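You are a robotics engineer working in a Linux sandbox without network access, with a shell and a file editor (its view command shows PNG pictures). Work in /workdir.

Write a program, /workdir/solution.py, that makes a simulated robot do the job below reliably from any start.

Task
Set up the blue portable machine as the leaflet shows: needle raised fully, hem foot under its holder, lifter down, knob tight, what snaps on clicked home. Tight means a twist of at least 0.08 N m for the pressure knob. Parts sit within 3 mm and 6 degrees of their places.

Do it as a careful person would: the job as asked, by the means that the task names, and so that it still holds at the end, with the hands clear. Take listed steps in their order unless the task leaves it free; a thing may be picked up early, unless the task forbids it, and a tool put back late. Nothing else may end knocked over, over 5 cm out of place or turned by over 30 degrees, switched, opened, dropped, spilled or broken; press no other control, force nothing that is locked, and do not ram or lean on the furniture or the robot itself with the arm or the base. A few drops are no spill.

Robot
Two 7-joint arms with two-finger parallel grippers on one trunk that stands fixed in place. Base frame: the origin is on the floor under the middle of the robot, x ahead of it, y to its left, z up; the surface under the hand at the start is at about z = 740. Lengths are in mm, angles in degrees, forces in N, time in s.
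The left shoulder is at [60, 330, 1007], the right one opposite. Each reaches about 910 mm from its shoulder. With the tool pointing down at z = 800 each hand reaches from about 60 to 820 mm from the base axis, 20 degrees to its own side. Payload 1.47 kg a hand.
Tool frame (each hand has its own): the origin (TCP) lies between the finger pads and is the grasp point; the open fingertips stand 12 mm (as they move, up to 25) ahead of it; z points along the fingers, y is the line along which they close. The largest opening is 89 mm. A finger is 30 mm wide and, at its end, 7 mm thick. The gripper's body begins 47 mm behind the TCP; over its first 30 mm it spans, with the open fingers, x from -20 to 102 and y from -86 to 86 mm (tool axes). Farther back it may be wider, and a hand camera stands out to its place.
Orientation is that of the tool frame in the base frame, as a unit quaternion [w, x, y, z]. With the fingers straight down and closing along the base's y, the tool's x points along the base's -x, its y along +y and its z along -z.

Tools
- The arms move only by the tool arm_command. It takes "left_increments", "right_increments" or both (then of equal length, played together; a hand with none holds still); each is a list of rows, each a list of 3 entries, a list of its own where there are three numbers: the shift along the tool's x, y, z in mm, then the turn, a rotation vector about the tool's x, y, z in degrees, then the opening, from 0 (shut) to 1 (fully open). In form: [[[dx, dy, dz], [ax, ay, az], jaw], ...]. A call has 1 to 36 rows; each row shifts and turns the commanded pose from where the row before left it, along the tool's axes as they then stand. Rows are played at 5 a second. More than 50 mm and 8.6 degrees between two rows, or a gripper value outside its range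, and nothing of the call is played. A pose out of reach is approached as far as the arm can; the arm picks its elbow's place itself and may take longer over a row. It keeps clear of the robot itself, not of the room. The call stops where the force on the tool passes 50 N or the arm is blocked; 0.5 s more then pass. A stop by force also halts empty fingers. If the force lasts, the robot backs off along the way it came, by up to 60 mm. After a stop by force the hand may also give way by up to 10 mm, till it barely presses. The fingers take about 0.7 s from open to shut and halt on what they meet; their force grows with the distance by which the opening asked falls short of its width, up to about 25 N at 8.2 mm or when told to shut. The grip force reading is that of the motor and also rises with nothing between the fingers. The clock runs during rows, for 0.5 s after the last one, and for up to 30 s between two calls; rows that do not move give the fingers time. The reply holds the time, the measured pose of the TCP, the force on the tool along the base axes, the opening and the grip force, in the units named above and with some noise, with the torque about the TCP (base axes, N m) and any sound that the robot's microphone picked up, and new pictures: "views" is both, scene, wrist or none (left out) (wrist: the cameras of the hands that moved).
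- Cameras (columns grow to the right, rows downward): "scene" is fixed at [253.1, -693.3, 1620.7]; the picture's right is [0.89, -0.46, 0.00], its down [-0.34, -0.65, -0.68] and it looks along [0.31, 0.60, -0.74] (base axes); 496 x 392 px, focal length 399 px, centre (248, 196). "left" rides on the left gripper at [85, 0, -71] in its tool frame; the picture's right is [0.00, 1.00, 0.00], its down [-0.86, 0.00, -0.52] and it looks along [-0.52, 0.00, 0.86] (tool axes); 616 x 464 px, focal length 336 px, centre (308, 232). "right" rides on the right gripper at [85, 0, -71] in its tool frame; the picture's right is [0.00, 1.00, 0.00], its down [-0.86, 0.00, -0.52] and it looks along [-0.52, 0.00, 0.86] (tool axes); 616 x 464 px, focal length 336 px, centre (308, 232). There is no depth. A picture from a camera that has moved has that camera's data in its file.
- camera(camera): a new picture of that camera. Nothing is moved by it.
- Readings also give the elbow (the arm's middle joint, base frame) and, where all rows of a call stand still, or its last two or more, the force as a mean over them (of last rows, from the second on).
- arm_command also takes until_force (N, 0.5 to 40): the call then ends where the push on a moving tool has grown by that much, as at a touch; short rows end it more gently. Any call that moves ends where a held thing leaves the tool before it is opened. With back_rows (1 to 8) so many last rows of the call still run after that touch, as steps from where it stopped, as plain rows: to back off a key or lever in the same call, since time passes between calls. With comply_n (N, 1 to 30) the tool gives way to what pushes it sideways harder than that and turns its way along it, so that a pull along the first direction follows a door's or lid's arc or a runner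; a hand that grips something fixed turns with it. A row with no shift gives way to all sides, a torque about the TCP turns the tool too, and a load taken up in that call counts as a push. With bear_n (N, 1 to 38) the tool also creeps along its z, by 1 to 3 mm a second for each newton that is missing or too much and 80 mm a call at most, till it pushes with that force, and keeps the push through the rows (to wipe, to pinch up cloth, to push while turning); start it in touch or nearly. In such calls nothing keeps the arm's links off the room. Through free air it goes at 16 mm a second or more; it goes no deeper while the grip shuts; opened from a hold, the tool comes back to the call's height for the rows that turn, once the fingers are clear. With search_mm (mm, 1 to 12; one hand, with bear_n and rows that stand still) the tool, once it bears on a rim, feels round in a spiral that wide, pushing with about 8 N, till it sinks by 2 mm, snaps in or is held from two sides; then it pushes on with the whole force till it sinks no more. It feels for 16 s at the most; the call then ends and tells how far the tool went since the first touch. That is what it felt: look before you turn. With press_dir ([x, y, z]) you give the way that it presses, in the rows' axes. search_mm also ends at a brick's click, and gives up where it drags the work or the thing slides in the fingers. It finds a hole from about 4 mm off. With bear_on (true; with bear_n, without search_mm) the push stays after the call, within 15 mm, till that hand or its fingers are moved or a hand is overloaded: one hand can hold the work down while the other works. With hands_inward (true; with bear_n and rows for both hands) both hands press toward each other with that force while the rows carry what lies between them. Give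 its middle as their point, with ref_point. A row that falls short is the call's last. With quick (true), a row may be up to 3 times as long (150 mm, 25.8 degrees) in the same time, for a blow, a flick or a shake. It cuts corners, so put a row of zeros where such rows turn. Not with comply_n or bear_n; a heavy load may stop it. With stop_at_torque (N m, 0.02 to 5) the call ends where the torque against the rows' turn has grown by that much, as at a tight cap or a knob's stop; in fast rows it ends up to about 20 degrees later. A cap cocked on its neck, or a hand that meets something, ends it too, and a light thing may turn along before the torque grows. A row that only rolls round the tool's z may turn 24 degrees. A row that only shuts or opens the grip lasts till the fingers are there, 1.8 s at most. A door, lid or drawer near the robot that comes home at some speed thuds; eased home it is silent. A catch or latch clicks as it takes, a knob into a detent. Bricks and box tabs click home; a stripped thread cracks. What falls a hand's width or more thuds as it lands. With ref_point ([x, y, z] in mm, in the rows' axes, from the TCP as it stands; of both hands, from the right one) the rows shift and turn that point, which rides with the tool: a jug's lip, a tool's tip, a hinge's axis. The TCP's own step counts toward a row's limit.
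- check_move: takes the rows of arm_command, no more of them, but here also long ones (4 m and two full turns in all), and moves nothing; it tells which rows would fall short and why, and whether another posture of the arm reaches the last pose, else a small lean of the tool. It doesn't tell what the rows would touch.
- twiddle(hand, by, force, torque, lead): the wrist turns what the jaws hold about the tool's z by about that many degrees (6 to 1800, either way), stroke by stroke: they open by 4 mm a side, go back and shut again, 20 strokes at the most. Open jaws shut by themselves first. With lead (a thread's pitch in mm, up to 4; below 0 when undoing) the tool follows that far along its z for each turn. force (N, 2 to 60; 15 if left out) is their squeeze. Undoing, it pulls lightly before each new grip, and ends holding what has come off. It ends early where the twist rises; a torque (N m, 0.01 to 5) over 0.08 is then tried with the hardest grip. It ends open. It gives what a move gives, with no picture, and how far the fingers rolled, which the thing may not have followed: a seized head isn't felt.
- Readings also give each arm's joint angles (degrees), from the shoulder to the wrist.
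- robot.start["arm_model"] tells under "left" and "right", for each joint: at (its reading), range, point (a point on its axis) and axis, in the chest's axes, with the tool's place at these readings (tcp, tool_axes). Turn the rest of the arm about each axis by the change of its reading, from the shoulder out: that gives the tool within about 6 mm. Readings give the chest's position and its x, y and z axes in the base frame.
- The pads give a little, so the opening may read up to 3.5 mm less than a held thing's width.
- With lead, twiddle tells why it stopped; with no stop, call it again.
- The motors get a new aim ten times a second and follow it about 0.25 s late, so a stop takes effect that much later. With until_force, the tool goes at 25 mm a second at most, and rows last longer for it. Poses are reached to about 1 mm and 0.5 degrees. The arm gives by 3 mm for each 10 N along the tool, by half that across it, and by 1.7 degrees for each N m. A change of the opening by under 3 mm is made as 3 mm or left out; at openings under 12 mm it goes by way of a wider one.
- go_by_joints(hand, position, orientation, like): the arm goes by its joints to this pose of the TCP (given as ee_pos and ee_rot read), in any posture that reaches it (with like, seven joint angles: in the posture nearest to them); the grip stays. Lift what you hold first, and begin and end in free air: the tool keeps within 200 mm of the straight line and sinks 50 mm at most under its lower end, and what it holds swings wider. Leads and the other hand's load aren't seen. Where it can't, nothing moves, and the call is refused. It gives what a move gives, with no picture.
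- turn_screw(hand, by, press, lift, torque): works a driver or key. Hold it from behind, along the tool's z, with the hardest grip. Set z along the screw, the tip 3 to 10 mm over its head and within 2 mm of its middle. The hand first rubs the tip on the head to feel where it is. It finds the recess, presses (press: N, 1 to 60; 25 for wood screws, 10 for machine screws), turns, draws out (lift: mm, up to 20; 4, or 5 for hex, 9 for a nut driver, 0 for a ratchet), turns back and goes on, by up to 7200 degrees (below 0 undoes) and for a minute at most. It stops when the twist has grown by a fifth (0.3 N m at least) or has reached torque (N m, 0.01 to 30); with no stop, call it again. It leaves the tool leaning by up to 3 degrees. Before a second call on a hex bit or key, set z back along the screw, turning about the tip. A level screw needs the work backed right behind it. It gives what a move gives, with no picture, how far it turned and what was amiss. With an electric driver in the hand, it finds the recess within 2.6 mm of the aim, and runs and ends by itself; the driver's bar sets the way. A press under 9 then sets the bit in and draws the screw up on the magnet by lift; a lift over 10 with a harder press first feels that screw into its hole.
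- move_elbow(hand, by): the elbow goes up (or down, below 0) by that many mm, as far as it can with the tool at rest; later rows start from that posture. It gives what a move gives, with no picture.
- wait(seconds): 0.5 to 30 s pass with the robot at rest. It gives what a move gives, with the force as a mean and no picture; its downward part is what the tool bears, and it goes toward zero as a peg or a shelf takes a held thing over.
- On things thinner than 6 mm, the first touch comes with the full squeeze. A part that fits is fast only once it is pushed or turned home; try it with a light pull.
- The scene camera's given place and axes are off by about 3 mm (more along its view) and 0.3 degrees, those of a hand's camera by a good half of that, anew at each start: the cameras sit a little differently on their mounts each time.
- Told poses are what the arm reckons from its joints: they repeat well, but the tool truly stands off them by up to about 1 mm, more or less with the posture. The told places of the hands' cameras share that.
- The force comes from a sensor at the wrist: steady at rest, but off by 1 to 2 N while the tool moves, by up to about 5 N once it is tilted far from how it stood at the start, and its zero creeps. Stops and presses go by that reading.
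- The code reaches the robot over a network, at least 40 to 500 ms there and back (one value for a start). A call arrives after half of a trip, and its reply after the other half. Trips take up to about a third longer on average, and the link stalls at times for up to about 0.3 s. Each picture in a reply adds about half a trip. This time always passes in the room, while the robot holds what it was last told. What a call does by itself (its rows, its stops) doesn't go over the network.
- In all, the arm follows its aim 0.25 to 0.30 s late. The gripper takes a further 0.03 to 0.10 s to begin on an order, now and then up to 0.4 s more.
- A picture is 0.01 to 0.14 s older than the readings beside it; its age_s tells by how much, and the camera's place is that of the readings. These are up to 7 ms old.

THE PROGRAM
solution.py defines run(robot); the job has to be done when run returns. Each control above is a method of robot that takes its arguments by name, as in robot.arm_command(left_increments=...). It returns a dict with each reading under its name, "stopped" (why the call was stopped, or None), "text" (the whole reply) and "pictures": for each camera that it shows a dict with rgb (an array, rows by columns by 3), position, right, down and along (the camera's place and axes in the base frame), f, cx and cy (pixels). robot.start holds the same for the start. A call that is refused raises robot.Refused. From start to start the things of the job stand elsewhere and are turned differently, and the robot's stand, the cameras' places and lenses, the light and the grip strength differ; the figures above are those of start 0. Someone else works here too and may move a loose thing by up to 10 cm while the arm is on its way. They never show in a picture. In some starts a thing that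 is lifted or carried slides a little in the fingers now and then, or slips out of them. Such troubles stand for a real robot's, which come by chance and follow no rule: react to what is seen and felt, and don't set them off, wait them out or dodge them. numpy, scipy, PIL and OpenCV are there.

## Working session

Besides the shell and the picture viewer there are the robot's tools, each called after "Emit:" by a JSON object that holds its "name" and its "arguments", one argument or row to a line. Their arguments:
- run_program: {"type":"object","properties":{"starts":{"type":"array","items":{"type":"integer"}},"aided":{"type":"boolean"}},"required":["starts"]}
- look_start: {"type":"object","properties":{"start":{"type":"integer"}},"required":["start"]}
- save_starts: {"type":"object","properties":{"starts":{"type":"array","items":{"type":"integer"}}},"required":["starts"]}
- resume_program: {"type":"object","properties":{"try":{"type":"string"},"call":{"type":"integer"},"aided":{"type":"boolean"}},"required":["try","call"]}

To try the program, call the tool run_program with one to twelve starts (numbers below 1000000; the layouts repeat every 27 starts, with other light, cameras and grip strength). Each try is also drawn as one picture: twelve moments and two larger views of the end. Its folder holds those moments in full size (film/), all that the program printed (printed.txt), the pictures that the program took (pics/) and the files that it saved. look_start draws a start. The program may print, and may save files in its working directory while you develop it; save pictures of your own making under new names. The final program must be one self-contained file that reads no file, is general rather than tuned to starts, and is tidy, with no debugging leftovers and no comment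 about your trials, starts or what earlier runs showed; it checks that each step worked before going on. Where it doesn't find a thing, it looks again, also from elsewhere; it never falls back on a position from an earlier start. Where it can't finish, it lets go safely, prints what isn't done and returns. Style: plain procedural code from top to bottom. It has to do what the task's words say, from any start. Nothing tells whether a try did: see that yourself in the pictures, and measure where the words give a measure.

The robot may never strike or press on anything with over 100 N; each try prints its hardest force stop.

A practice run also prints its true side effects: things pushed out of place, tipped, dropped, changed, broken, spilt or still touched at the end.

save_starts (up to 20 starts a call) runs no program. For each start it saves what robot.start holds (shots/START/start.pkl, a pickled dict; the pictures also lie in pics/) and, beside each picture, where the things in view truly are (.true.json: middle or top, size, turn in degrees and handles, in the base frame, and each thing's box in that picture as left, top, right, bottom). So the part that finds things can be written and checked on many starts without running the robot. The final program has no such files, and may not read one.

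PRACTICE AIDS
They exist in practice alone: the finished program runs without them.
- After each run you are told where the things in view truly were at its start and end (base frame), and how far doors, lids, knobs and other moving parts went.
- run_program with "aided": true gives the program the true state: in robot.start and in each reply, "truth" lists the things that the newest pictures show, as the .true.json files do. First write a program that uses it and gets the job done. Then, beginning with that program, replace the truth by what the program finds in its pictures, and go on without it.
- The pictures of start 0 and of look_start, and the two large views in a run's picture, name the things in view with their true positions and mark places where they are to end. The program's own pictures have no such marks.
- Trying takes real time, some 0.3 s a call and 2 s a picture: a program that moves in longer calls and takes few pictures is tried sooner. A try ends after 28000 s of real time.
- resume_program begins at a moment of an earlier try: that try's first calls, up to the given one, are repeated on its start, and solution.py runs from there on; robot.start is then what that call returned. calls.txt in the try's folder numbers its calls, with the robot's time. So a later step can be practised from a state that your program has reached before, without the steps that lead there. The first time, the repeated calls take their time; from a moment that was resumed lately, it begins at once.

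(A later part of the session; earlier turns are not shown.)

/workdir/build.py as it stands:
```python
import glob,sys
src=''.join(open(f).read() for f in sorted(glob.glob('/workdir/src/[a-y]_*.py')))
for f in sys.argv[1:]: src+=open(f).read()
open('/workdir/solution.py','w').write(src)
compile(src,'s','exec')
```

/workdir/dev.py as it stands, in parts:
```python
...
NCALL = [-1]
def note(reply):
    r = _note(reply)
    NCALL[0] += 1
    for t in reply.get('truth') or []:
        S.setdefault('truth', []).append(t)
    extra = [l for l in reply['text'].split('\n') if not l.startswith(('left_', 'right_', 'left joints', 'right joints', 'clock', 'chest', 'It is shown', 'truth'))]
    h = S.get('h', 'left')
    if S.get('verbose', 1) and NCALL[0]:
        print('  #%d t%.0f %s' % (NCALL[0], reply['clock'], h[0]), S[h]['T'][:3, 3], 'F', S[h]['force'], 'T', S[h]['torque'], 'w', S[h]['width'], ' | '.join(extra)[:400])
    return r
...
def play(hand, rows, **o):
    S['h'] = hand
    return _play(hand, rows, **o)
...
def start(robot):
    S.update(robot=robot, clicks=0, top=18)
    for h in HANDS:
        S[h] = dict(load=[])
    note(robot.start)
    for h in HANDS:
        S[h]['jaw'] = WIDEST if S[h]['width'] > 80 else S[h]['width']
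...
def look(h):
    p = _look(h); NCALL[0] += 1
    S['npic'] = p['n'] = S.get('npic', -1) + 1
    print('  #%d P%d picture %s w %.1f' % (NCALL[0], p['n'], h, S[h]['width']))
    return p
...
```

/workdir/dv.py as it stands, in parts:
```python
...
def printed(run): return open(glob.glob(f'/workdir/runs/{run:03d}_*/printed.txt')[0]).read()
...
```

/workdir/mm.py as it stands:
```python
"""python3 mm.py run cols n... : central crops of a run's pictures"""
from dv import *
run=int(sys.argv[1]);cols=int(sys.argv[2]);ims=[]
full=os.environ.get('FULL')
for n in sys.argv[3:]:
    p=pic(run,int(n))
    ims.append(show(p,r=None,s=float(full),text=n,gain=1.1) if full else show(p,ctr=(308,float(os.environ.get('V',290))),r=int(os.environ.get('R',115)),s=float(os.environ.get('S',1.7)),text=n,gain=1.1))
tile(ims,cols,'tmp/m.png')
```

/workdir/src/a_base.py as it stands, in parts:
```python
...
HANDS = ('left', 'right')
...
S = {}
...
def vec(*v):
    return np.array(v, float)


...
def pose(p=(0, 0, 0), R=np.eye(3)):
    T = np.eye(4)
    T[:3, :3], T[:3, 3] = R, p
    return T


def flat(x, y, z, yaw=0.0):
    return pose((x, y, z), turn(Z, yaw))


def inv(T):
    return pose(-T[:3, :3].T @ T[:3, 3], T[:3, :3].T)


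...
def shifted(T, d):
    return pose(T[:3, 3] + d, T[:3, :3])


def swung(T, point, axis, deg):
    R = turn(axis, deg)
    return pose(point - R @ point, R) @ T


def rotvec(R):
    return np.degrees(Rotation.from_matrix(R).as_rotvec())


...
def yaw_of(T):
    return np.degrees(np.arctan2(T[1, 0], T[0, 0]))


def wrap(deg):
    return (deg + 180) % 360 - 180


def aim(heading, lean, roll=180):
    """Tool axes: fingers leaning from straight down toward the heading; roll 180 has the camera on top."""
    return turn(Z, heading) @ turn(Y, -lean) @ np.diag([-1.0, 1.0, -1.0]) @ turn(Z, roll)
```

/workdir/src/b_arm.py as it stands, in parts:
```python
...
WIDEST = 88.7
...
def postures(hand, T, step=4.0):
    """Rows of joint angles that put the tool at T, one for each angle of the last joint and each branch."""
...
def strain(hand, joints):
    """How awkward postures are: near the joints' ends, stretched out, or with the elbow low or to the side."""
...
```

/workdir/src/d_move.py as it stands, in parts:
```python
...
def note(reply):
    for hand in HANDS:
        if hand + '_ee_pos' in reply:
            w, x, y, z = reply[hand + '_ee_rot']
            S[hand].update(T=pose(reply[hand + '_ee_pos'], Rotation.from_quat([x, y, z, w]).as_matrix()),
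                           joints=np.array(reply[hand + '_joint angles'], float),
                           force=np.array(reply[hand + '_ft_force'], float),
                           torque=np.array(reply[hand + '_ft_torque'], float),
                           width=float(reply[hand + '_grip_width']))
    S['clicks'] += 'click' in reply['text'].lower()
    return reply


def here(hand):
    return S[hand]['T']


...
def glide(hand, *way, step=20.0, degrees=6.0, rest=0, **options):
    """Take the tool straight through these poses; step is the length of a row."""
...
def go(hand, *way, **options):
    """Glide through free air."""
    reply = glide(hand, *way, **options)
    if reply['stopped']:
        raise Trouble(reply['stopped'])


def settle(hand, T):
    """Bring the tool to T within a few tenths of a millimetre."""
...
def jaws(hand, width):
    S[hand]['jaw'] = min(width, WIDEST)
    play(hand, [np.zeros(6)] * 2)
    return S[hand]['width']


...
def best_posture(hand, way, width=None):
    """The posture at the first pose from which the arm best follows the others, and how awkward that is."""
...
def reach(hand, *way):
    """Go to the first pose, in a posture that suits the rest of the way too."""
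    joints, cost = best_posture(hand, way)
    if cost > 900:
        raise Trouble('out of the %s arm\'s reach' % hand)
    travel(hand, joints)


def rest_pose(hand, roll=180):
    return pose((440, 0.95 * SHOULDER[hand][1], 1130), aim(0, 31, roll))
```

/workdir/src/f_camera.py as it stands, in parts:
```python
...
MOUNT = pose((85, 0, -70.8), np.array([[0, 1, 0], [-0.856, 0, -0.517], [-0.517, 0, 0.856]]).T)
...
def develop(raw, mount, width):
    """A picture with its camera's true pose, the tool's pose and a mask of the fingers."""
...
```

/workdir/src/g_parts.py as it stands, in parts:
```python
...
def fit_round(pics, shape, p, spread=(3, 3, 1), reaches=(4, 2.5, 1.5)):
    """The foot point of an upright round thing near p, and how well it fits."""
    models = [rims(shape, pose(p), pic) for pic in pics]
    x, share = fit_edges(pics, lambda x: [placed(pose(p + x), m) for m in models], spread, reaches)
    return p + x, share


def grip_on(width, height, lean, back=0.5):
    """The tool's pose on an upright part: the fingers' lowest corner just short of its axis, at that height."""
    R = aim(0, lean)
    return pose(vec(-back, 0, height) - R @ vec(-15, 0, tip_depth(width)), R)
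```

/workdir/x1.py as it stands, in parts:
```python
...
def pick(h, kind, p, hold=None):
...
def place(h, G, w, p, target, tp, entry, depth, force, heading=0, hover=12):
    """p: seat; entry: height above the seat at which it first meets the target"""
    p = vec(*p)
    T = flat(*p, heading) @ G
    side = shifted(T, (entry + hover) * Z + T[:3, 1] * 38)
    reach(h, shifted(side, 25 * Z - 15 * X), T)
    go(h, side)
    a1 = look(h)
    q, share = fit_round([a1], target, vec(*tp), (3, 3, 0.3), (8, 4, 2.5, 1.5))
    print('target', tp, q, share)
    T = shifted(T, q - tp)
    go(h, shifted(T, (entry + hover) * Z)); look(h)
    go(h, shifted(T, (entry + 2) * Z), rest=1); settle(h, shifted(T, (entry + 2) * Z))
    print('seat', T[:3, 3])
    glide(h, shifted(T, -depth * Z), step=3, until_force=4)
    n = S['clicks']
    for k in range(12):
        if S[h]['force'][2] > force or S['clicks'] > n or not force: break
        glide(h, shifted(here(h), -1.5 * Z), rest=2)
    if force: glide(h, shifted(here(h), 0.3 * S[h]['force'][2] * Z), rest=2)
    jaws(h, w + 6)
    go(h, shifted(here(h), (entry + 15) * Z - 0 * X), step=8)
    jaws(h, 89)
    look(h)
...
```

View /workdir/tmp/m.png

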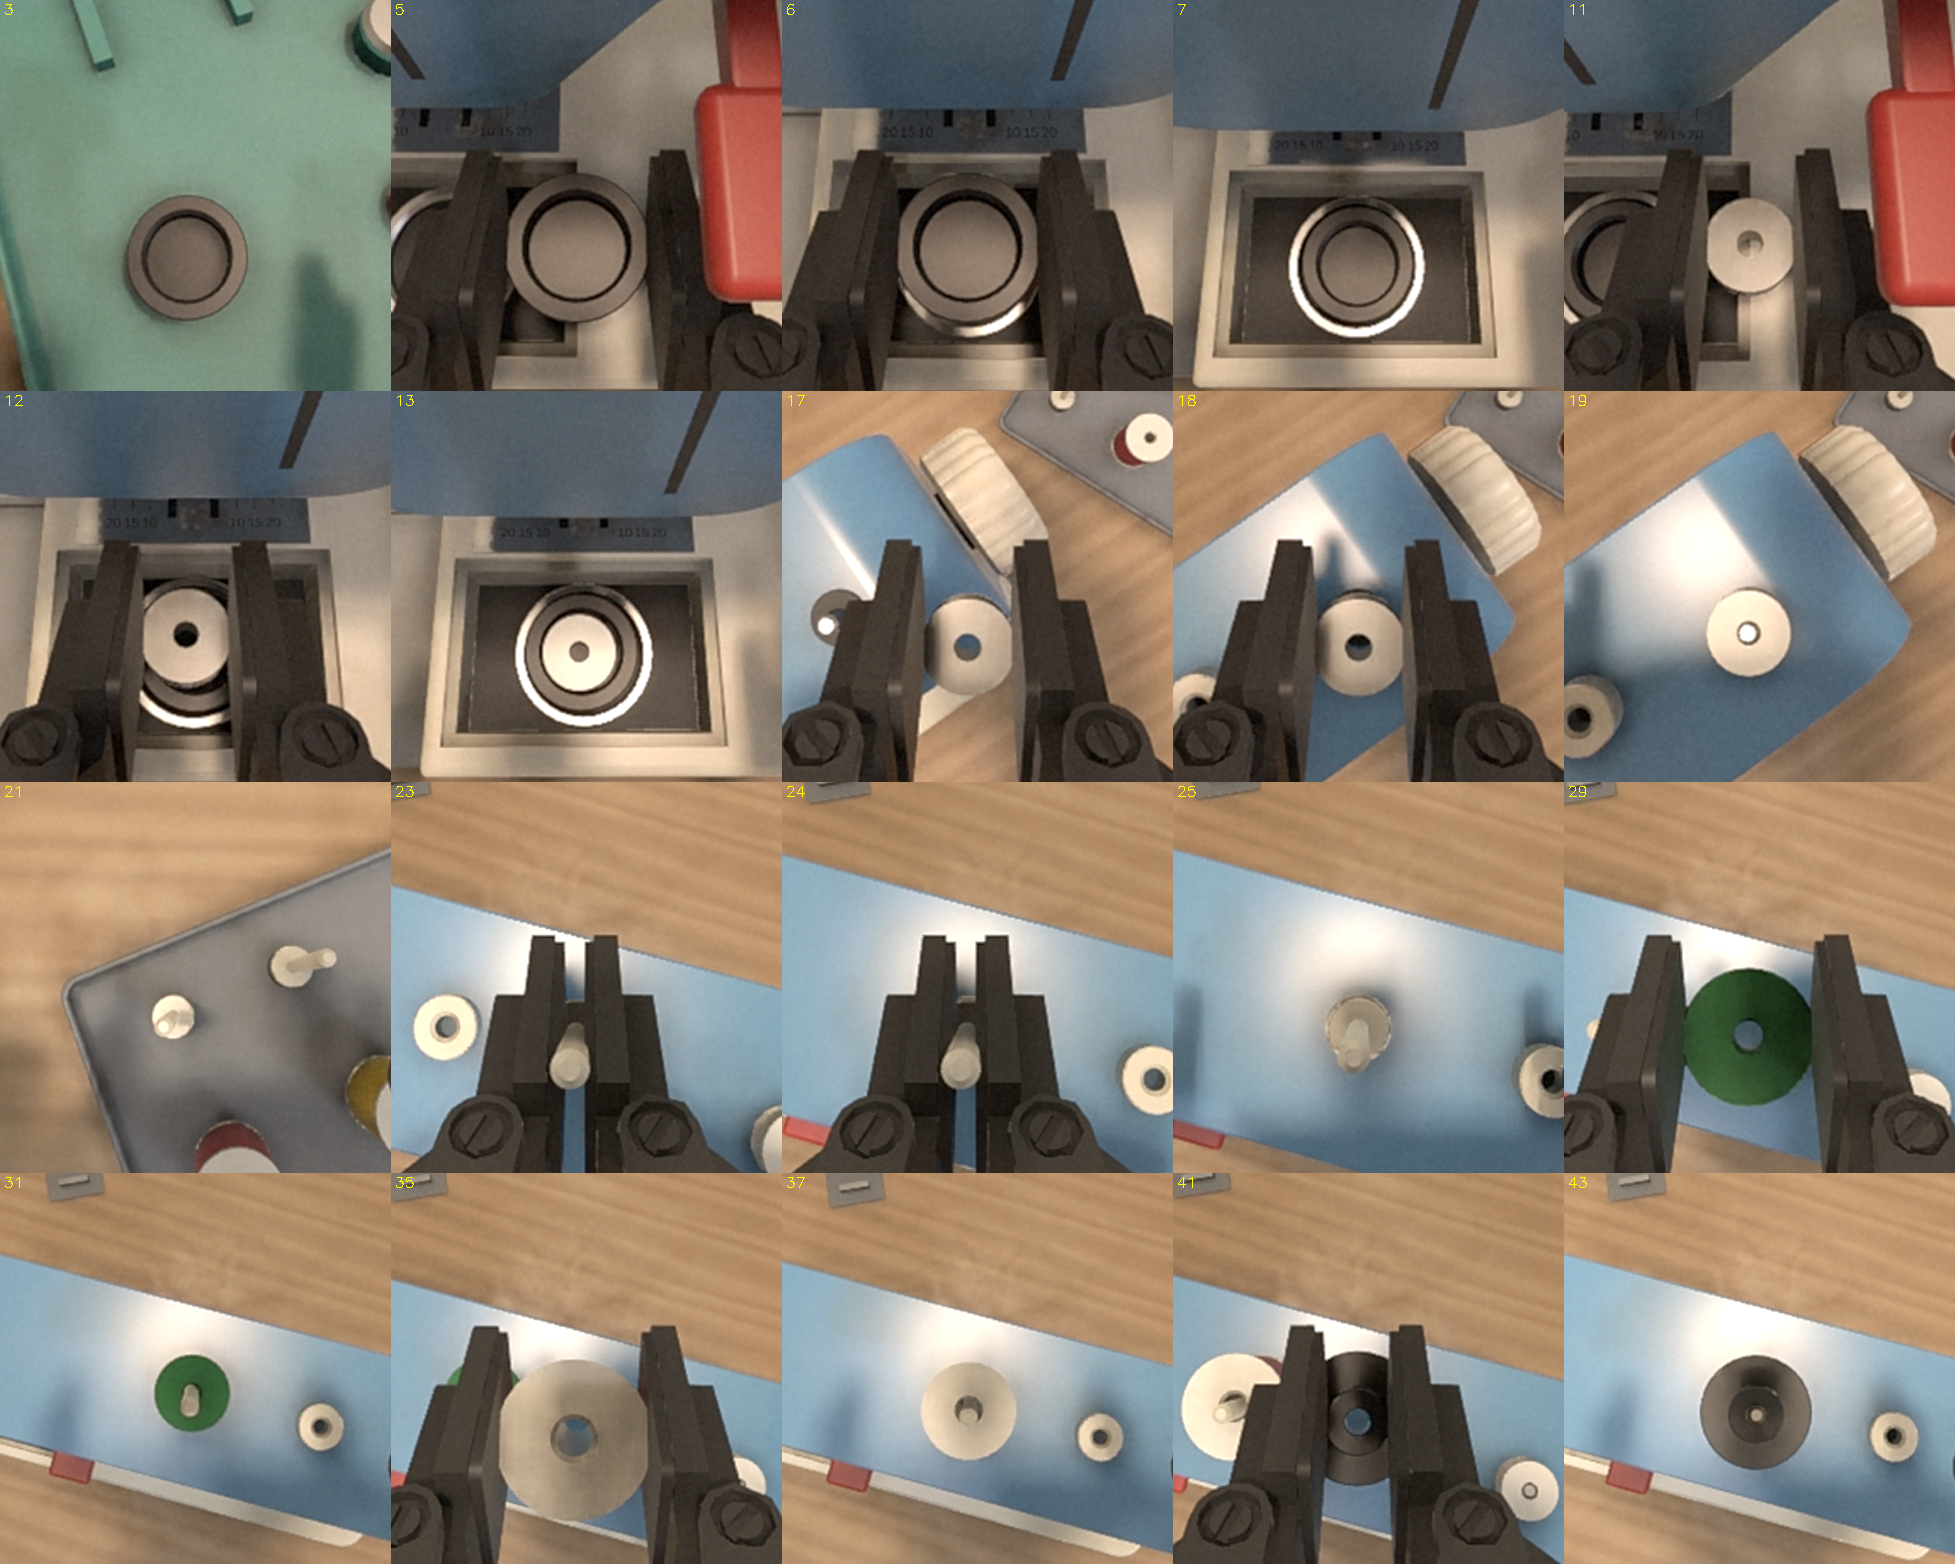

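```bash
cd /workdir; sed -i "s/S\['clicks'\] += 'click' in reply\['text'\].lower()/S['sounds'] += 'heard:' in reply['text']/" src/d_move.py; sed -i "s/clicks=0/sounds=0/" dev.py
cat >> dev.py <<'E'
def truth(r):
    for t in r.get('truth') or []:
        if 'now' in t: print('   truth', t['name'], t['now'], t['centre'])
def tlook(h):
    play(h, [np.zeros(6)])
    r = S['robot'].camera(camera=h); NCALL[0] += 1
    S['npic'] = S.get('npic', -1) + 1
    print('  #%d P%d picture %s w %.1f' % (NCALL[0], S['npic'], h, S[h]['width']))
    truth(r)
    return develop(r['pictures'][h], S[h]['mount'], S[h]['width'])
def setmount():
    S['left']['mount'] = vec(1.8, 0.04, -0.17, -0.025, 0.083, -0.035); S['right']['mount'] = vec(2.25, -0.80, -2.97, 0.016, 0.1, 0.107)
    for h in HANDS: print('mount', h, S[h]['mount'].tolist())
def view_pose(target, dist, R):
    T = pose((0, 0, 0), R) @ MOUNT
    return pose(np.array(target, float) - T[:3, 2] * dist - T[:3, 3], R)
E
cat > pl.py <<'E'
import re,sys,glob
thr=float(sys.argv[2]) if len(sys.argv)>2 else 1.3
for l in open(glob.glob('/workdir/runs/%03d_*/printed.txt'%int(sys.argv[1]))[0]):
    l=l.rstrip()
    if not l.strip(): continue
    m=re.match(r'\s+#(\d+) t\d+ \w (\[.*?\]) F \[(.*?)\] T \[(.*?)\] w (\S+)(.*)',l)
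    if m:
        F=[float(v) for v in m.group(3).split()]
        x=re.sub(r'stopped in row (\d+) \(\w+ hand\): (the force on the tool changed by as much as was asked)?',r'STOP\1 ',m.group(6)).split('; the commanded')
        x=x[0]+(' '+l[l.find('heard'):] if 'heard' in l and len(x)>1 else '')
        if max(map(abs,F))>thr or x.strip(): print(m.group(1),' '.join(m.group(2).split()),F,[float(v) for v in m.group(4).split()],m.group(5),x[:200])
    elif ' picture ' in l: print(' '.join(l.split()[:2]),end='; ')
    else: print(l)
E
sed -n '1,/^RING/p' x1.py | head -n -1 > xlib.py; sed -i "s/S\['clicks'\]/S['sounds']/g" xlib.py
cat > x2.py <<'E'
def run(robot):
    start(robot); setmount()
    S['machine'] = flat(643, 36, 740); S['top'] = 80
    reach('right', rest_pose('right'))
    h = 'left'
    G, w = pick(h, 'knob', (707, 265, 744.5))
    STUD = dict(rims=[(9, 0)], body=[(3, 0, 12)])
    tp = vec(699.3, 39.7, 978.8); a0 = -25
    T = flat(*tp, a0 + 50) @ G
    side = shifted(T, 25 * Z + T[:3, 1] * 50)
    reach(h, shifted(side, 20 * Z), T, flat(*tp, a0) @ G, flat(*tp, a0 - 50) @ G)
    go(h, side)
    q, share = fit_round([look(h)], STUD, tp, (3, 3, 0.3), (8, 4, 2.5, 1.5)); print('stud', q, share)
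    T = flat(*q, a0 + 50) @ G
    go(h, shifted(T, 25 * Z)); go(h, shifted(T, 15 * Z), rest=1); settle(h, shifted(T, 15 * Z))
    print('seat on washer', T[:3, 3])
    glide(h, T, step=2, until_force=4)
    play(h, [np.zeros(6)] * 3)
    for k in range(14):
        H = here(h)
        r = glide(h, *[swung(H, q, Z, -a) for a in range(5, 101, 5)], stop_at_torque=0.15)
        print('turned', wrap(yaw_of(here(h)) - yaw_of(H)))
        play(h, [np.zeros(6)] * 3)
        if r['stopped']:
            for n in range(3):
                glide(h, swung(here(h), q, Z, -2), rest=3); print('yaw', yaw_of(here(h)))
        jaws(h, 34)
        if k % 3 == 0 or r['stopped']: tlook(h)
        if r['stopped'] and k > 2: break
        H = here(h); back = wrap(yaw_of(T) - yaw_of(H))
        go(h, *[swung(H, q, Z, a) for a in np.linspace(0, back, 14)[1:]], degrees=8.5)
        settle(h, flat(*q[:2], here(h)[2, 3] - G[2, 3], a0 + 50) @ G)
        jaws(h, 0)
    go(h, shifted(here(h), 40 * Z)); jaws(h, 89); tlook(h)
    reach(h, rest_pose(h))
    h = 'right'
    hub = vec(698, -249, 926)
    def wp(L, back=0):
        R = aim(0, L, 90)
        if R[1, 0] > 0: R = aim(0, L, -90)
        return pose(hub - R[:, 2] * (13 + back), R)
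    reach(h, wp(5, 60), wp(5), wp(45), wp(85))
    tlook(h); go(h, wp(5)); settle(h, wp(5)); jaws(h, 0); tlook(h)
    for L in (30, 55, 70, 80, 90, 100):
        H = here(h); L0 = np.degrees(np.arctan2(H[0, 2], -H[2, 2]))
        go(h, *[wp(a) for a in np.linspace(L0, L, 8)[1:]], rest=1); tlook(h)
    jaws(h, 89); go(h, wp(100, 60)); tlook(h)
    reach(h, view_pose((698, -252, 926), 170, aim(60, 70))); tlook(h)
    reach(h, rest_pose(h))
    h = 'left'
    for head, lean, d in ((0, 100, 150), (-50, 100, 150), (-85, 110, 150)):
        try: reach(h, view_pose((690, 36, 815), d + 25, aim(head, lean))); tlook(h)
        except Trouble as e: print(e)
    print('\n' * 2000)
E
python3 build.py dev.py xlib.py x2.py
```

```text
(no output)
```

Emit:
{"name": "resume_program", "arguments": {
  "try": "009_start0",
  "call": 298,
  "aided": true
}}

```text
start 0: the program crashed; ended at 393 s after 19 calls; force stops 0; side effects: portable knob is still touched; picture: runs/010_start0/film.png
truly, at the start (base frame, mm): bobbin case middle [637.0, 330.0, 750.0], turned -69.0 degrees; wound bobbin middle [652.0, 260.0, 750.0], turned -69.0 degrees; bed extension middle [412.0, -81.0, 765.0], turned 164.0 degrees; rolled hem foot middle [566.0, 304.0, 758.0], turned -69.0 degrees; spool felt middle [559.0, -401.0, 754.0], turned -67.0 degrees; cotton reel middle [675.0, -353.0, 765.0], turned -67.0 degrees; spool felt middle [584.0, -461.0, 754.0], turned -67.0 degrees; cotton reel middle [700.0, -413.0, 765.0], turned -67.0 degrees; hook cover middle [853.0, 69.0, 746.0], turned -155.0 degrees; unwound bobbin middle [596.0, 239.0, 750.0], turned -69.0 degrees; pressure knob middle [707.0, 263.0, 752.0], turned -69.0 degrees; spool post middle [730.0, -330.0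, 784.0], turned -67.0 degrees; spool cap middle [616.0, -377.0, 751.0], turned -67.0 degrees; spool post middle [749.0, -376.0, 784.0], turned -67.0 degrees; spool cap middle [641.0, -437.0, 751.0], turned -67.0 degrees; balance wheel middle [698.0, -239.0, 926.0], turned to -0.0 degrees (shut 0.0, open 200.0)
truly, at the end (base frame, mm): bobbin case middle [643.0, 36.0, 785.0], turned -71.0 degrees; wound bobbin middle [642.0, 37.0, 788.0], turned -72.0 degrees; bed extension middle [412.0, -81.0, 765.0], turned 164.0 degrees; cotton reel middle [700.0, -82.0, 1018.0], turned -53.0 degrees; spool felt middle [584.0, -461.0, 754.0], turned -67.0 degrees; cotton reel middle [700.0, -413.0, 765.0], turned -67.0 degrees; hook cover middle [853.0, 69.0, 746.0], turned -155.0 degrees; unwound bobbin middle [693.0, -185.0, 987.0], turned -107.0 degrees; pressure knob middle [707.0, 265.0, 817.0], turned -71.0 degrees; spool cap middle [699.0, -82.0, 1048.0], turned -52.0 degrees; spool post middle [749.0, -376.0, 784.0], turned -67.0 degrees; spool cap middle [641.0, -437.0, 751.0], turned -67.0 degrees; hook parts tray middle [660.0, 304.0, 748.0], turned -70.0 degrees; machine leaflet middle [926.0, 375.0, 873.0], turned -90.0 degrees; foot lifter middle [661.0, -26.0, 890.0], turned to 0.3 degrees (shut 0.0, open 50.0); balance wheel middle [698.0, -239.0, 926.0], turned to 9.7 degrees (shut 0.0, open 200.0)
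truly, parts that move: balance wheel turns from 0 (shut) to 200 (open) degrees: -0 at the start, -0 to 10.3 on the way, 9.7 at the end; foot lifter turns from 0 (shut) to 50 (open) degrees: 0.1 at the start, 0.1 to 0.3 on the way, 0.3 at the end; needle rod slides from -1 (shut) to 21 (open) mm: -0 at the start, -0 to -0 on the way, -0 at the end
mount left [1.8, 0.04, -0.17, -0.025, 0.083, -0.035]
mount right [2.25, -0.8, -2.97, 0.016, 0.1, 0.107]
  #1 t372 r [ 439.6 -313.7 1130.2] F [-0.4  0.1  0.5] T [-0.01 -0.01 -0.01] w 88.7 
  #2 t373 l [ 440.1  313.5 1129.8] F [ 0.3 -0.9 -0.7] T [ 0.12 -0.01  0.07] w 88.7 
  #3 t376 l [709.  225.1 817.1] F [ 0.7 -0.7 -0.7] T [0.08 0.06 0.05] w 88.7 
  #4 t376 l [708.6 224.9 817.3] F [ 0.6 -0.7 -0.6] T [0.09 0.04 0.05] w 88.7 
  #5 P0 picture left w 88.7
  #6 t378 l [708.4 265.6 808.1] F [ 0.9 -0.8 -0.7] T [0.1  0.06 0.05] w 88.7 
  #7 t379 l [708.5 265.3 808. ] F [ 0.4 -1.  -0.6] T [0.13 0.02 0.07] w 88.7 
  #8 P1 picture left w 88.7
knob [707.  265.  744.5] [707.08 265.48 743.47] 0.9012345679012346 heading 0
  #9 t381 l [708.5 265.2 808.1] F [ 0.5 -1.1 -0.5] T [0.14 0.03 0.07] w 39.7 
  #10 t382 l [709.1 265.1 781.3] F [ 0.2 -1.  -0.3] T [0.12 0.02 0.06] w 39.7 
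  #11 t384 l [708.5 265.8 774.5] F [ 0.4 -1.3 -0.4] T [0.16 0.03 0.09] w 39.7 
  #12 t385 l [708.5 265.9 775.9] F [ 0.4 -1.7 -0.4] T [0.22 0.03 0.11] w 39.7 
  #13 t386 l [708.5 265.1 775.2] F [ 0.  -0.7 -0.6] T [ 0.08 -0.04  0.04] w 39.7 
  #14 t387 l [708.9 266.  776.1] F [ 0.1 -0.8 -0.5] T [ 0.11 -0.02  0.05] w 39.7 
  #15 t388 l [708.7 266.  775.7] F [ 0.1 -0.9 -0.4] T [ 0.12 -0.01  0.06] w 25.7 
  #16 t390 l [709.  265.7 800.7] F [ 0.6 -1.4 -0.3] T [0.18 0.08 0.09] w 25.7 
  #17 t392 l [708.3 265.7 841. ] F [ 0.6 -0.7 -0.5] T [0.1  0.06 0.04] w 25.7 
  #18 t392 l [708.6 265.8 841.3] F [ 0.4 -1.1 -0.7] T [0.14 0.03 0.06] w 25.7 
  #19 P2 picture left w 25.7
Traceback (most recent call last):
  File "solution.py", line 694, in run
    reach(h, shifted(side, 20 * Z), T, flat(*tp, a0) @ G, flat(*tp, a0 - 50) @ G)
    ~~~~~^^^^^^^^^^^^^^^^^^^^^^^^^^^^^^^^^^^^^^^^^^^^^^^^^^^^^^^^^^^^^^^^^^^^^^^^
  File "solution.py", line 463, in reach
    raise Trouble('out of the %s arm\'s reach' % hand)
<run_path>.Trouble: out of the left arm's reach
```

```bash
cd /workdir; cat > t1.py <<'E'
from dv import *
S.update(top=80)
for h in HANDS: S[h]=dict(load=[],width=88.7)
for h in HANDS: S[h]['joints']=(lambda Q:Q[strain(h,Q).argmin()])(postures(h,rest_pose(h)))
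for M in ((643,36),(643,-14),(593,-14),(643,186)):
  S['machine']=flat(*M,740)
  for lean in (10,20,27,35,45):
    G=grip_on(26,3,lean)
    print(M,lean,[int(min(999,best_posture('left',[flat(M[0]+56,M[1]+4,982,a)@G])[1])) for a in range(-120,71,10)])
E
python3 t1.py
```

```text
(643, 36) 10 [999, 999, 999, 999, 999, 999, 158, 131, 117, 105, 107, 114, 128, 154, 188, 999, 999, 999, 999, 999]
(643, 36) 20 [999, 999, 999, 119, 46, 12, 8, 8, 7, 5, 4, 4, 5, 6, 12, 39, 107, 999, 999, 999]
(643, 36) 27 [999, 999, 169, 48, 9, 11, 7, 7, 7, 6, 4, 4, 8, 9, 9, 11, 41, 151, 999, 999]
(643, 36) 35 [999, 999, 113, 17, 10, 10, 10, 8, 7, 5, 4, 7, 9, 8, 12, 12, 13, 95, 999, 999]
(643, 36) 45 [999, 999, 70, 14, 15, 12, 13, 13, 11, 6, 5, 9, 12, 11, 11, 15, 16, 53, 999, 999]
(643, -14) 10 [999, 999, 999, 999, 999, 999, 999, 999, 999, 999, 999, 999, 999, 999, 999, 999, 999, 999, 999, 999]
(643, -14) 20 [999, 999, 999, 999, 144, 73, 31, 13, 7, 4, 4, 8, 21, 53, 110, 999, 999, 999, 999, 999]
(643, -14) 27 [999, 999, 999, 128, 36, 9, 9, 7, 5, 4, 6, 5, 7, 8, 19, 83, 999, 999, 999, 999]
(643, -14) 35 [999, 999, 999, 44, 12, 11, 9, 9, 7, 5, 6, 7, 10, 11, 10, 20, 122, 999, 999, 999]
(643, -14) 45 [999, 999, 118, 15, 15, 11, 11, 11, 8, 5, 7, 10, 11, 12, 11, 14, 53, 999, 999, 999]
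(593, -14) 10 [999, 180, 132, 91, 64, 41, 30, 20, 16, 17, 15, 19, 29, 41, 63, 90, 131, 180, 999, 999]
(593, -14) 20 [999, 119, 41, 10, 9, 8, 6, 5, 5, 6, 5, 5, 5, 8, 9, 10, 41, 119, 999, 999]
(593, -14) 27 [999, 89, 16, 10, 8, 10, 9, 6, 6, 6, 6, 6, 9, 9, 8, 10, 16, 89, 999, 999]
(593, -14) 35 [999, 65, 11, 11, 11, 10, 8, 8, 6, 5, 6, 8, 8, 9, 11, 11, 11, 65, 999, 999]
(593, -14) 45 [999, 47, 14, 14, 15, 15, 14, 11, 8, 4, 8, 11, 14, 14, 15, 14, 14, 47, 999, 999]
(643, 186) 10 [123, 84, 50, 28, 14, 7, 7, 7, 5, 6, 7, 4, 4, 7, 6, 5, 8, 8, 20, 36]
(643, 186) 20 [999, 132, 47, 11, 8, 10, 7, 8, 7, 6, 3, 4, 6, 5, 6, 8, 8, 8, 8, 22]
(643, 186) 27 [999, 172, 47, 11, 11, 10, 8, 7, 5, 7, 7, 5, 6, 6, 9, 9, 7, 10, 11, 16]
(643, 186) 35 [999, 999, 49, 14, 10, 11, 10, 11, 11, 9, 6, 3, 5, 9, 8, 9, 10, 10, 11, 14]
(643, 186) 45 [999, 999, 53, 13, 13, 11, 17, 14, 14, 11, 8, 4, 8, 12, 15, 15, 14, 16, 15, 16]
```

```bash
cd /workdir; python3 - <<'E'
s=open('x2.py').read()
s=s.replace("""    T = flat(*tp, a0 + 50) @ G
    side = shifted(T, 25 * Z + T[:3, 1] * 50)
    reach(h, shifted(side, 20 * Z), T, flat(*tp, a0) @ G, flat(*tp, a0 - 50) @ G)""","""    T = flat(*tp, a0) @ G
    side = shifted(T, 25 * Z - T[:3, 1] * 50)
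    reach(h, shifted(side, 20 * Z), T, flat(*tp, a0 + 45) @ G, flat(*tp, a0 - 45) @ G)""")
s=s.replace("a0 + 50","a0 + 45").replace("range(5, 101, 5)","range(5, 91, 5)").replace("range(14)","range(18)")
open('x2.py','w').write(s)
s=open('dev.py').read()
s=s.replace("'T', S[h]['torque'], 'w'","'T', np.r_[S[h]['torque'], S[h]['torque'] @ S[h]['T'][:3, 2]], 'w'")
open('dev.py','w').write(s)
E
python3 build.py dev.py xlib.py x2.py
```

```text
(no output)
```

Emit:
{"name": "resume_program", "arguments": {
  "try": "009_start0",
  "call": 298,
  "aided": true
}}

```text
start 0: the program crashed; ended at 738 s after 227 calls; force stops 0; side effects: none; picture: runs/011_start0/film.png
truly, at the start (base frame, mm): bobbin case middle [637.0, 330.0, 750.0], turned -69.0 degrees; wound bobbin middle [652.0, 260.0, 750.0], turned -69.0 degrees; bed extension middle [412.0, -81.0, 765.0], turned 164.0 degrees; rolled hem foot middle [566.0, 304.0, 758.0], turned -69.0 degrees; spool felt middle [559.0, -401.0, 754.0], turned -67.0 degrees; cotton reel middle [675.0, -353.0, 765.0], turned -67.0 degrees; spool felt middle [584.0, -461.0, 754.0], turned -67.0 degrees; cotton reel middle [700.0, -413.0, 765.0], turned -67.0 degrees; hook cover middle [853.0, 69.0, 746.0], turned -155.0 degrees; unwound bobbin middle [596.0, 239.0, 750.0], turned -69.0 degrees; pressure knob middle [707.0, 263.0, 752.0], turned -69.0 degrees; spool post middle [730.0, -330.0, 784.0], turned -67.0 degrees; spool cap middle [616.0, -377.0, 751.0], turned -67.0 degrees; spool post middle [749.0, -376.0, 784.0], turned -67.0 degrees; spool cap middle [641.0, -437.0, 751.0], turned -67.0 degrees; balance wheel middle [698.0, -239.0, 926.0], turned to -0.0 degrees (shut 0.0, open 200.0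)
truly, at the end (base frame, mm): bobbin case middle [644.0, 59.0, 785.0], turned -70.0 degrees; wound bobbin middle [643.0, 59.0, 788.0], turned -71.0 degrees; bed extension middle [412.0, -81.0, 765.0], turned 164.0 degrees; rolled hem foot middle [567.0, 309.0, 758.0], turned -70.0 degrees; spool felt middle [700.0, -58.0, 994.0], turned -67.0 degrees; cotton reel middle [701.0, -57.0, 1018.0], turned -51.0 degrees; spool felt middle [584.0, -461.0, 754.0], turned -67.0 degrees; cotton reel middle [700.0, -413.0, 765.0], turned -67.0 degrees; hook cover middle [853.0, 69.0, 746.0], turned -155.0 degrees; unwound bobbin middle [695.0, -160.0, 987.0], turned -107.0 degrees; pressure knob middle [700.0, 64.0, 990.0], turned 123.0 degrees; spool cap middle [700.0, -58.0, 1048.0], turned -59.0 degrees; spool post middle [749.0, -376.0, 784.0], turned -67.0 degrees; spool cap middle [641.0, -437.0, 751.0], turned -67.0 degrees; balance wheel middle [700.0, -214.0, 926.0], turned to 6.2 degrees (shut 0.0, open 200.0); portable machine middle [677.0, -21.0, 866.0], turned -90.0 degrees
truly, parts that move: balance wheel turns from 0 (shut) to 200 (open) degrees: -0 at the start, -0 to 9.7 on the way, 6.2 at the end; foot lifter turns from 0 (shut) to 50 (open) degrees: 0.3 at the start, 0.3 to 0.7 on the way, 0.7 at the end
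 T [0.14 0.02 0.08 0.  ] w 0.0 
  #208 P13 picture right w 0.0
   truth balance wheel 6.2 [700.0, -214.0, 926.0]
  #209 t719 r [ 686.7 -249.5  933.4] F [-0.8 -1.   0.6] T [ 0.09  0.03  0.13 -0.  ] w 0.0 
  #210 t720 r [ 686.9 -249.1  933.9] F [-0.3 -1.1  0.3] T [0.1  0.02 0.14 0.  ] w 0.0 
  #211 P14 picture right w 0.0
   truth balance wheel 6.2 [700.0, -214.0, 926.0]
  #212 t722 r [ 686.  -249.   930.5] F [-0.6 -1.2  0.5] T [ 0.06  0.05  0.18 -0.  ] w 0.0 
  #213 t723 r [ 685.9 -249.   930.4] F [-0.6 -1.1  0.5] T [ 0.05  0.05  0.16 -0.01] w 0.0 
  #214 P15 picture right w 0.0
   truth balance wheel 6.2 [700.0, -214.0, 926.0]
  #215 t726 r [ 685.  -249.3  927.9] F [-0.5 -1.3  0.4] T [0.04 0.07 0.2  0.  ] w 0.0 
  #216 t727 r [ 685.  -249.4  927.8] F [-0.6 -1.4  0.5] T [0.04 0.08 0.21 0.  ] w 0.0 
  #217 P16 picture right w 0.0
   truth balance wheel 6.2 [700.0, -214.0, 926.0]
  #218 t729 r [ 685.6 -249.4  926.4] F [-0.5 -1.4  0.8] T [0.01 0.13 0.22 0.01] w 0.0 
  #219 t730 r [ 685.6 -249.3  926.4] F [-0.6 -1.3  0.7] T [0.   0.12 0.21 0.  ] w 0.0 
  #220 P17 picture right w 0.0
   truth balance wheel 6.2 [700.0, -214.0, 926.0]
  #221 t733 r [ 684.8 -248.2  924. ] F [-0.9 -1.4  0.8] T [-0.04  0.16  0.22 -0.  ] w 0.0 
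  #222 t734 r [ 684.8 -248.4  924.1] F [-0.9 -1.3  0.8] T [-0.04  0.15  0.21 -0.  ] w 0.0 
  #223 P18 picture right w 0.0
   truth balance wheel 6.2 [700.0, -214.0, 926.0]
  #224 t736 r [ 684.8 -248.4  924.1] F [-1.  -1.5  0.9] T [-0.04  0.16  0.23 -0.  ] w 88.7 
  #225 t737 r [ 625.9 -249.1  913.8] F [-0.5 -1.4  0.8] T [-0.04  0.13  0.21 -0.  ] w 88.7 
  #226 t738 r [ 626.3 -249.   913.6] F [-0.6 -1.3  0.8] T [-0.03  0.14  0.2   0.01] w 88.7 
  #227 P19 picture right w 88.7
   truth balance wheel 6.2 [700.0, -214.0, 926.0]
Traceback (most recent call last):
  File "solution.py", line 731, in run
    reach(h, view_pose((698, -252, 926), 170, aim(60, 70))); tlook(h)
    ~~~~~^^^^^^^^^^^^^^^^^^^^^^^^^^^^^^^^^^^^^^^^^^^^^^^^^^
  File "solution.py", line 464, in reach
    travel(hand, joints)
    ~~~~~~^^^^^^^^^^^^^^
  File "solution.py", line 604, in travel
    return _travel(hand, goal)
  File "solution.py", line 449, in travel
    raise Trouble('no clear way for the %s arm' % hand)
<run_path>.Trouble: no clear way for the right arm
```

```bash
cd /workdir; python3 pl.py 11 2.5 | cut -c1-220
```

```text
mount left [1.8, 0.04, -0.17, -0.025, 0.083, -0.035]
mount right [2.25, -0.8, -2.97, 0.016, 0.1, 0.107]
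#5 P0; #8 P1; knob [707.  265.  744.5] [707.23 265.34 743.82] 0.9074074074074074 heading 0
#19 P2; #24 P3; stud [698.34  39.43 978.74] 1.0
seat on washer [ 699.64   40.18 1011.22]
30 [ 700.1 40.4 1018.4] [1.0, -1.6, 0.4] [0.21, 0.0, 0.11, -0.01] 25.7  STOP8 
32 [ 699.2 38.3 1018.2] [1.5, 2.6, -0.9] [0.13, 0.03, 0.04, -0.03] 25.7 
turned -89.76693457438647
#36 P4;    truth foot lifter 0.3 [661.0, -26.0, 890.0]
turned -90.26400598542617
turned -89.73704360271121
58 [ 699.1 38.7 1019. ] [2.5, 2.6, -0.4] [0.25, 0.09, 0.0, -0.0] 26.0 
turned -90.28540523032251
59 [ 699.1 38.7 1019. ] [2.4, 2.6, -0.3] [0.25, 0.09, 0.0, -0.0] 26.0 
#62 P5;    truth foot lifter 0.3 [661.0, -26.0, 890.0]
68 [ 699.5 39. 1017.7] [-3.4, -0.3, -0.3] [0.11, 0.06, 0.01, -0.02] 25.7 
turned -90.022577191132
69 [ 699.3 39. 1017.7] [-3.3, -1.0, -0.3] [0.25, 0.17, -0.02, -0.02] 25.7 
75 [ 699.4 40.4 1017.8] [1.5, -2.6, -0.4] [0.13, 0.04, 0.07, -0.0] 26.0 
turned -90.33841325902547
turned -89.87920396473368
#88 P6;    truth foot lifter 0.3 [661.0, -26.0, 890.0]
turned -90.38965908914437
turned -89.9981102002121
turned -90.2561094022422
#114 P7;    truth foot lifter 0.3 [661.0, -26.0, 890.0]
120 [ 698.9 38.9 1019. ] [3.1, -2.1, -0.8] [0.14, 0.0, 0.02, 0.0] 25.7 
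turned -89.7540151756574
121 [ 698.9 39. 1019. ] [3.6, -2.1, -0.8] [0.08, 0.06, 0.01, -0.02] 25.7 
turned -90.14283795539225
turned -90.1617666804466
#140 P8;    truth foot lifter 0.3 [661.0, -26.0, 890.0]
turned -89.98598931767167
turned -90.24626946275501
turned -90.07657296446351
#166 P9;    truth foot lifter 0.3 [661.0, -26.0, 890.0]
turned -90.31218003161412
turned -90.20733041114131
188 [ 698.2 37.3 1046.2] [0.5, -5.1, -17.8] [0.19, 0.04, 0.11, -0.01] 25.1 
#191 P10;    truth foot lifter 0.7 [662.0, -2.0, 889.0]
#198 P11;    truth balance wheel 6.2 [700.0, -214.0, 926.0]
#205 P12;    truth balance wheel 6.2 [700.0, -214.0, 926.0]
#208 P13;    truth balance wheel 6.2 [700.0, -214.0, 926.0]
#211 P14;    truth balance wheel 6.2 [700.0, -214.0, 926.0]
#214 P15;    truth balance wheel 6.2 [700.0, -214.0, 926.0]
#217 P16;    truth balance wheel 6.2 [700.0, -214.0, 926.0]
#220 P17;    truth balance wheel 6.2 [700.0, -214.0, 926.0]
#223 P18;    truth balance wheel 6.2 [700.0, -214.0, 926.0]
#227 P19;    truth balance wheel 6.2 [700.0, -214.0, 926.0]
Traceback (most recent call last):
  File "solution.py", line 731, in run
    reach(h, view_pose((698, -252, 926), 170, aim(60, 70))); tlook(h)
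    ~~~~~^^^^^^^^^^^^^^^^^^^^^^^^^^^^^^^^^^^^^^^^^^^^^^^^^^
  File "solution.py", line 464, in reach
    travel(hand, joints)
    ~~~~~~^^^^^^^^^^^^^^
  File "solution.py", line 604, in travel
    return _travel(hand, goal)
  File "solution.py", line 449, in travel
    raise Trouble('no clear way for the %s arm' % hand)
<run_path>.Trouble: no clear way for the right arm
```

```bash
cd /workdir; head -2 runs/011_start0/calls.txt; tail -2 runs/011_start0/calls.txt; grep -E "#18[3-8] " runs/011_start0/printed.txt; ls -la --time-style=full-iso runs/011_start0 runs/009_start0| grep -E "solution|printed"; python3 - <<'E'
s=open('x2.py').read()
a=s.index("    reach('right', rest_pose('right'))");b=s.index("    go(h, shifted(here(h), 40 * Z)); jaws(h, 89)")
s=s[:a]+'''    h = 'left'
    q = vec(698.34, 39.43, 978.74); G = grip_on(26, 3, 27); a0 = -25
    z = 983.5
    def row(A, B, w):
        D = inv(A) @ B
        return [D[:3, 3].tolist(), rotvec(D[:3, :3]).tolist(), w / WIDEST]
    S[h]['jaw'] = 34; jaws(h, 34)
    for k in range(30):
        z -= 0.2
        T = flat(q[0], q[1], z, a0 + 45) @ G
        a = yaw_of(here(h) @ inv(G))
        go(h, *[flat(q[0], q[1], z, b) @ G for b in np.linspace(a, a0 + 45, 13)[1:]], degrees=8.5)
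        jaws(h, 0)
        H = here(h)
        r = glide(h, *[swung(H, q, Z, -a) for a in np.arange(7.5, 91, 7.5)], degrees=8.5, stop_at_torque=0.1)
        print('turned', wrap(yaw_of(here(h)) - yaw_of(H)), S[h]['torque'] @ here(h)[:3, 2])
        if r['stopped']:
            for n in range(4):
                glide(h, swung(here(h), q, Z, -2), rest=3); print('yaw', yaw_of(here(h)), S[h]['torque'] @ here(h)[:3, 2])
        jaws(h, 34)
        if r['stopped']: break
'''+s[b:]
s=s.replace("    reach(h, view_pose((698, -252, 926), 170, aim(60, 70))); tlook(h)\n","    go(h, wp(100, 100))\n")
open('x2.py','w').write(s)
E
python3 build.py dev.py xlib.py x2.py
```

```text
1 3.7 s go_by_joints
2 4.6 s arm_command
524 737.9 s arm_command
525 738.1 s camera
  #183 t684 l [ 699.3   40.3 1020.9] F [ 0.9 -1.4 -0.6] T [0.19 0.07 0.1  0.  ] w 34.7 
  #184 t685 l [ 699.9   38.8 1020.9] F [ 1.1 -1.5 -0.6] T [0.21 0.11 0.11 0.01] w 34.4 
  #185 t686 l [ 699.1   40.8 1020.7] F [ 0.9 -1.  -0.6] T [0.14 0.07 0.08 0.  ] w 34.7 
  #186 t687 l [ 700.2   39.9 1020.9] F [ 0.9 -1.3 -0.7] T [ 0.19  0.08  0.11 -0.  ] w 34.4 
  #187 t688 l [ 700.1   40.2 1020.8] F [ 0.6 -0.7 -0.6] T [0.22 0.11 0.11 0.01] w 25.7 
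  #188 t689 l [ 698.2   37.3 1046.2] F [  0.5  -5.1 -17.8] T [ 0.19  0.04  0.11 -0.01] w 25.1 
-rw-r--r--  1 agent agent   26911 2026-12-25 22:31:20.072413855 +0000 printed.txt
-rw-r--r--  1 agent agent   30134 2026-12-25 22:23:43.943784041 +0000 solution.py
-rw-r--r--  1 agent agent   21575 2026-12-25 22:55:31.404466900 +0000 printed.txt
-rw-r--r--  1 agent agent   32105 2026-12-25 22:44:20.183512945 +0000 solution.py
```

Emit:
{"name": "resume_program", "arguments": {
  "try": "011_start0",
  "call": 484,
  "aided": true
}}

```text
start 0: the program ran to its end; ended at 825 s after 78 calls; force stops 0; side effects: none; picture: runs/012_start0/film.png
truly, at the start (base frame, mm): bobbin case middle [637.0, 330.0, 750.0], turned -69.0 degrees; wound bobbin middle [652.0, 260.0, 750.0], turned -69.0 degrees; bed extension middle [412.0, -81.0, 765.0], turned 164.0 degrees; rolled hem foot middle [566.0, 304.0, 758.0], turned -69.0 degrees; spool felt middle [559.0, -401.0, 754.0], turned -67.0 degrees; cotton reel middle [675.0, -353.0, 765.0], turned -67.0 degrees; spool felt middle [584.0, -461.0, 754.0], turned -67.0 degrees; cotton reel middle [700.0, -413.0, 765.0], turned -67.0 degrees; hook cover middle [853.0, 69.0, 746.0], turned -155.0 degrees; unwound bobbin middle [596.0, 239.0, 750.0], turned -69.0 degrees; pressure knob middle [707.0, 263.0, 752.0], turned -69.0 degrees; spool post middle [730.0, -330.0, 784.0], turned -67.0 degrees; spool cap middle [616.0, -377.0, 751.0], turned -67.0 degrees; spool post middle [749.0, -376.0, 784.0], turned -67.0 degrees; spool cap middle [641.0, -437.0, 751.0], turned -67.0 degrees; balance wheel middle [698.0, -239.0, 926.0], turned to -0.0 degrees (shut 0.0, open 200.0)
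truly, at the end (base frame, mm): bobbin case middle [643.0, 36.0, 785.0], turned -71.0 degrees; wound bobbin middle [642.0, 37.0, 788.0], turned -72.0 degrees; bed extension middle [412.0, -81.0, 765.0], turned 164.0 degrees; spool felt middle [699.0, -83.0, 994.0], turned -68.0 degrees; cotton reel middle [700.0, -82.0, 1018.0], turned -53.0 degrees; spool felt middle [584.0, -461.0, 754.0], turned -67.0 degrees; cotton reel middle [700.0, -413.0, 765.0], turned -67.0 degrees; hook cover middle [853.0, 69.0, 746.0], turned -155.0 degrees; unwound bobbin middle [693.0, -185.0, 987.0], turned -107.0 degrees; pressure knob middle [699.0, 39.0, 988.0], turned -51.0 degrees; spool cap middle [699.0, -82.0, 1048.0], turned -53.0 degrees; spool post middle [749.0, -376.0, 784.0], turned -67.0 degrees; spool cap middle [641.0, -437.0, 751.0], turned -67.0 degrees; foot lifter middle [660.0, -26.0, 890.0], turned to 0.1 degrees (shut 0.0, open 50.0); portable machine middle [676.0, -46.0, 866.0], turned -90.0 degrees; hook parts tray middle [660.0, 304.0, 748.0], turned -70.0 degrees
truly, parts that move: balance wheel turns from 0 (shut) to 200 (open) degrees: -0 at the start, -0 to 102.8 on the way, 102.8 at the end; foot lifter turns from 0 (shut) to 50 (open) degrees: 0.3 at the start, 0.1 to 0.3 on the way, 0.1 at the end
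0.06 -0.05 -0.01] w 88.7 stops so far: 1
  #78 t825 l [642.9  94.7 836.2] F [ 1.4 -1.5 -0.4] T [-0.1  -0.08 -0.04 -0.01] w 88.7 the left wrist leant on something, up to 39 N | hardest press of base, trunk or arm so far: 37 N | stops so far: 2 | stopped (left hand): the arm was blocked (hand on something outside); the commanded pose is now the measured one
stopped (left hand): the arm was blocked (hand on something outside); the commanded pose is now the measured one
out of the left arm's reach
```

```bash
cd /workdir; python3 pl.py 12 3.5 | cut -c1-220
```

```text
mount left [1.8, 0.04, -0.17, -0.025, 0.083, -0.035]
mount right [2.25, -0.8, -2.97, 0.016, 0.1, 0.107]
turned -89.53831102364134 0.03451659556872196
turned -90.01701115676619 0.0336040151367456
turned -89.79626489820009 -0.0325214695563592
turned -90.2694304646305 0.04290163000889714
turned -90.00230022808486 -0.09211121707783758
24 [ 699.8 37.4 1014. ] [2.5, -1.8, -0.3] [0.15, 0.05, -0.16, 0.16] 25.7  STOP12 the torque grew by the amount asked
turned -80.72145855514933 0.15744468552274296
25 [ 699.8 37.4 1014. ] [4.3, -3.0, -0.2] [0.07, 0.17, 0.11, -0.15] 25.7 
yaw -62.550008488626055 -0.1504201520285631
yaw -64.1039312088319 -0.28982599055914743
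yaw -66.10730720845058 -0.19804286166717125
28 [ 699.6 36.9 1014. ] [4.0, -3.5, -0.4] [0.14, -0.01, 0.12, -0.08] 26.0 
yaw -68.50599985429662 -0.07775258196003904
#33 P0;    truth foot lifter 0.3 [661.0, -26.0, 890.0]
#40 P1;    truth balance wheel 7.8 [698.0, -239.0, 926.0]
#47 P2;    truth balance wheel 7.6 [698.0, -239.0, 926.0]
   truth foot lifter 0.3 [661.0, -26.0, 890.0]
#50 P3;    truth balance wheel 32.2 [698.0, -239.0, 926.0]
   truth foot lifter 0.3 [661.0, -26.0, 890.0]
#53 P4;    truth balance wheel 57.2 [698.0, -239.0, 926.0]
   truth foot lifter 0.3 [660.0, -26.0, 890.0]
#56 P5;    truth balance wheel 72.4 [698.0, -239.0, 926.0]
   truth foot lifter 0.3 [660.0, -26.0, 890.0]
#59 P6;    truth balance wheel 82.6 [698.0, -239.0, 926.0]
   truth foot lifter 0.3 [660.0, -26.0, 890.0]
#62 P7;    truth balance wheel 92.7 [698.0, -239.0, 926.0]
   truth foot lifter 0.3 [660.0, -26.0, 890.0]
#65 P8;    truth balance wheel 102.8 [698.0, -239.0, 926.0]
   truth foot lifter 0.3 [660.0, -26.0, 890.0]
#69 P9;    truth balance wheel 102.8 [698.0, -239.0, 926.0]
   truth foot lifter 0.3 [660.0, -26.0, 890.0]
74 [614.5 35.4 822.5] [1.3, -1.5, -0.2] [-0.07, -0.09, 0.21, -0.03] 88.7  the left wrist leant on something, up to 33 N | stops so far: 1 | stopped (left hand): the arm was blocked (hand on something outside)
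stopped (left hand): the arm was blocked (hand on something outside); the commanded pose is now the measured one
75 [606. 47.6 986.5] [1.4, -1.8, -0.5] [-0.07, -0.13, 0.26, -0.03] 88.7  the left wrist leant on something, up to 5 N | stops so far: 1
76 [376.2 172.3 860.9] [0.6, -1.4, -0.1] [0.2, 0.09, -0.06, 0.01] 88.7  stops so far: 1
77 [ 616.6 99.2 1030.6] [1.3, -1.3, -0.2] [-0.08, -0.06, -0.05, -0.01] 88.7  stops so far: 1
78 [642.9 94.7 836.2] [1.4, -1.5, -0.4] [-0.1, -0.08, -0.04, -0.01] 88.7  the left wrist leant on something, up to 39 N | hardest press of base, trunk or arm so far: 37 N | stops so far: 2 | stopped (left hand): the arm 
stopped (left hand): the arm was blocked (hand on something outside); the commanded pose is now the measured one
out of the left arm's reach
```

```bash
cd /workdir; FULL=0.8 python3 mm.py 12 4 0 1 2 4 6 7 8 9
```

```text
(no output)
```

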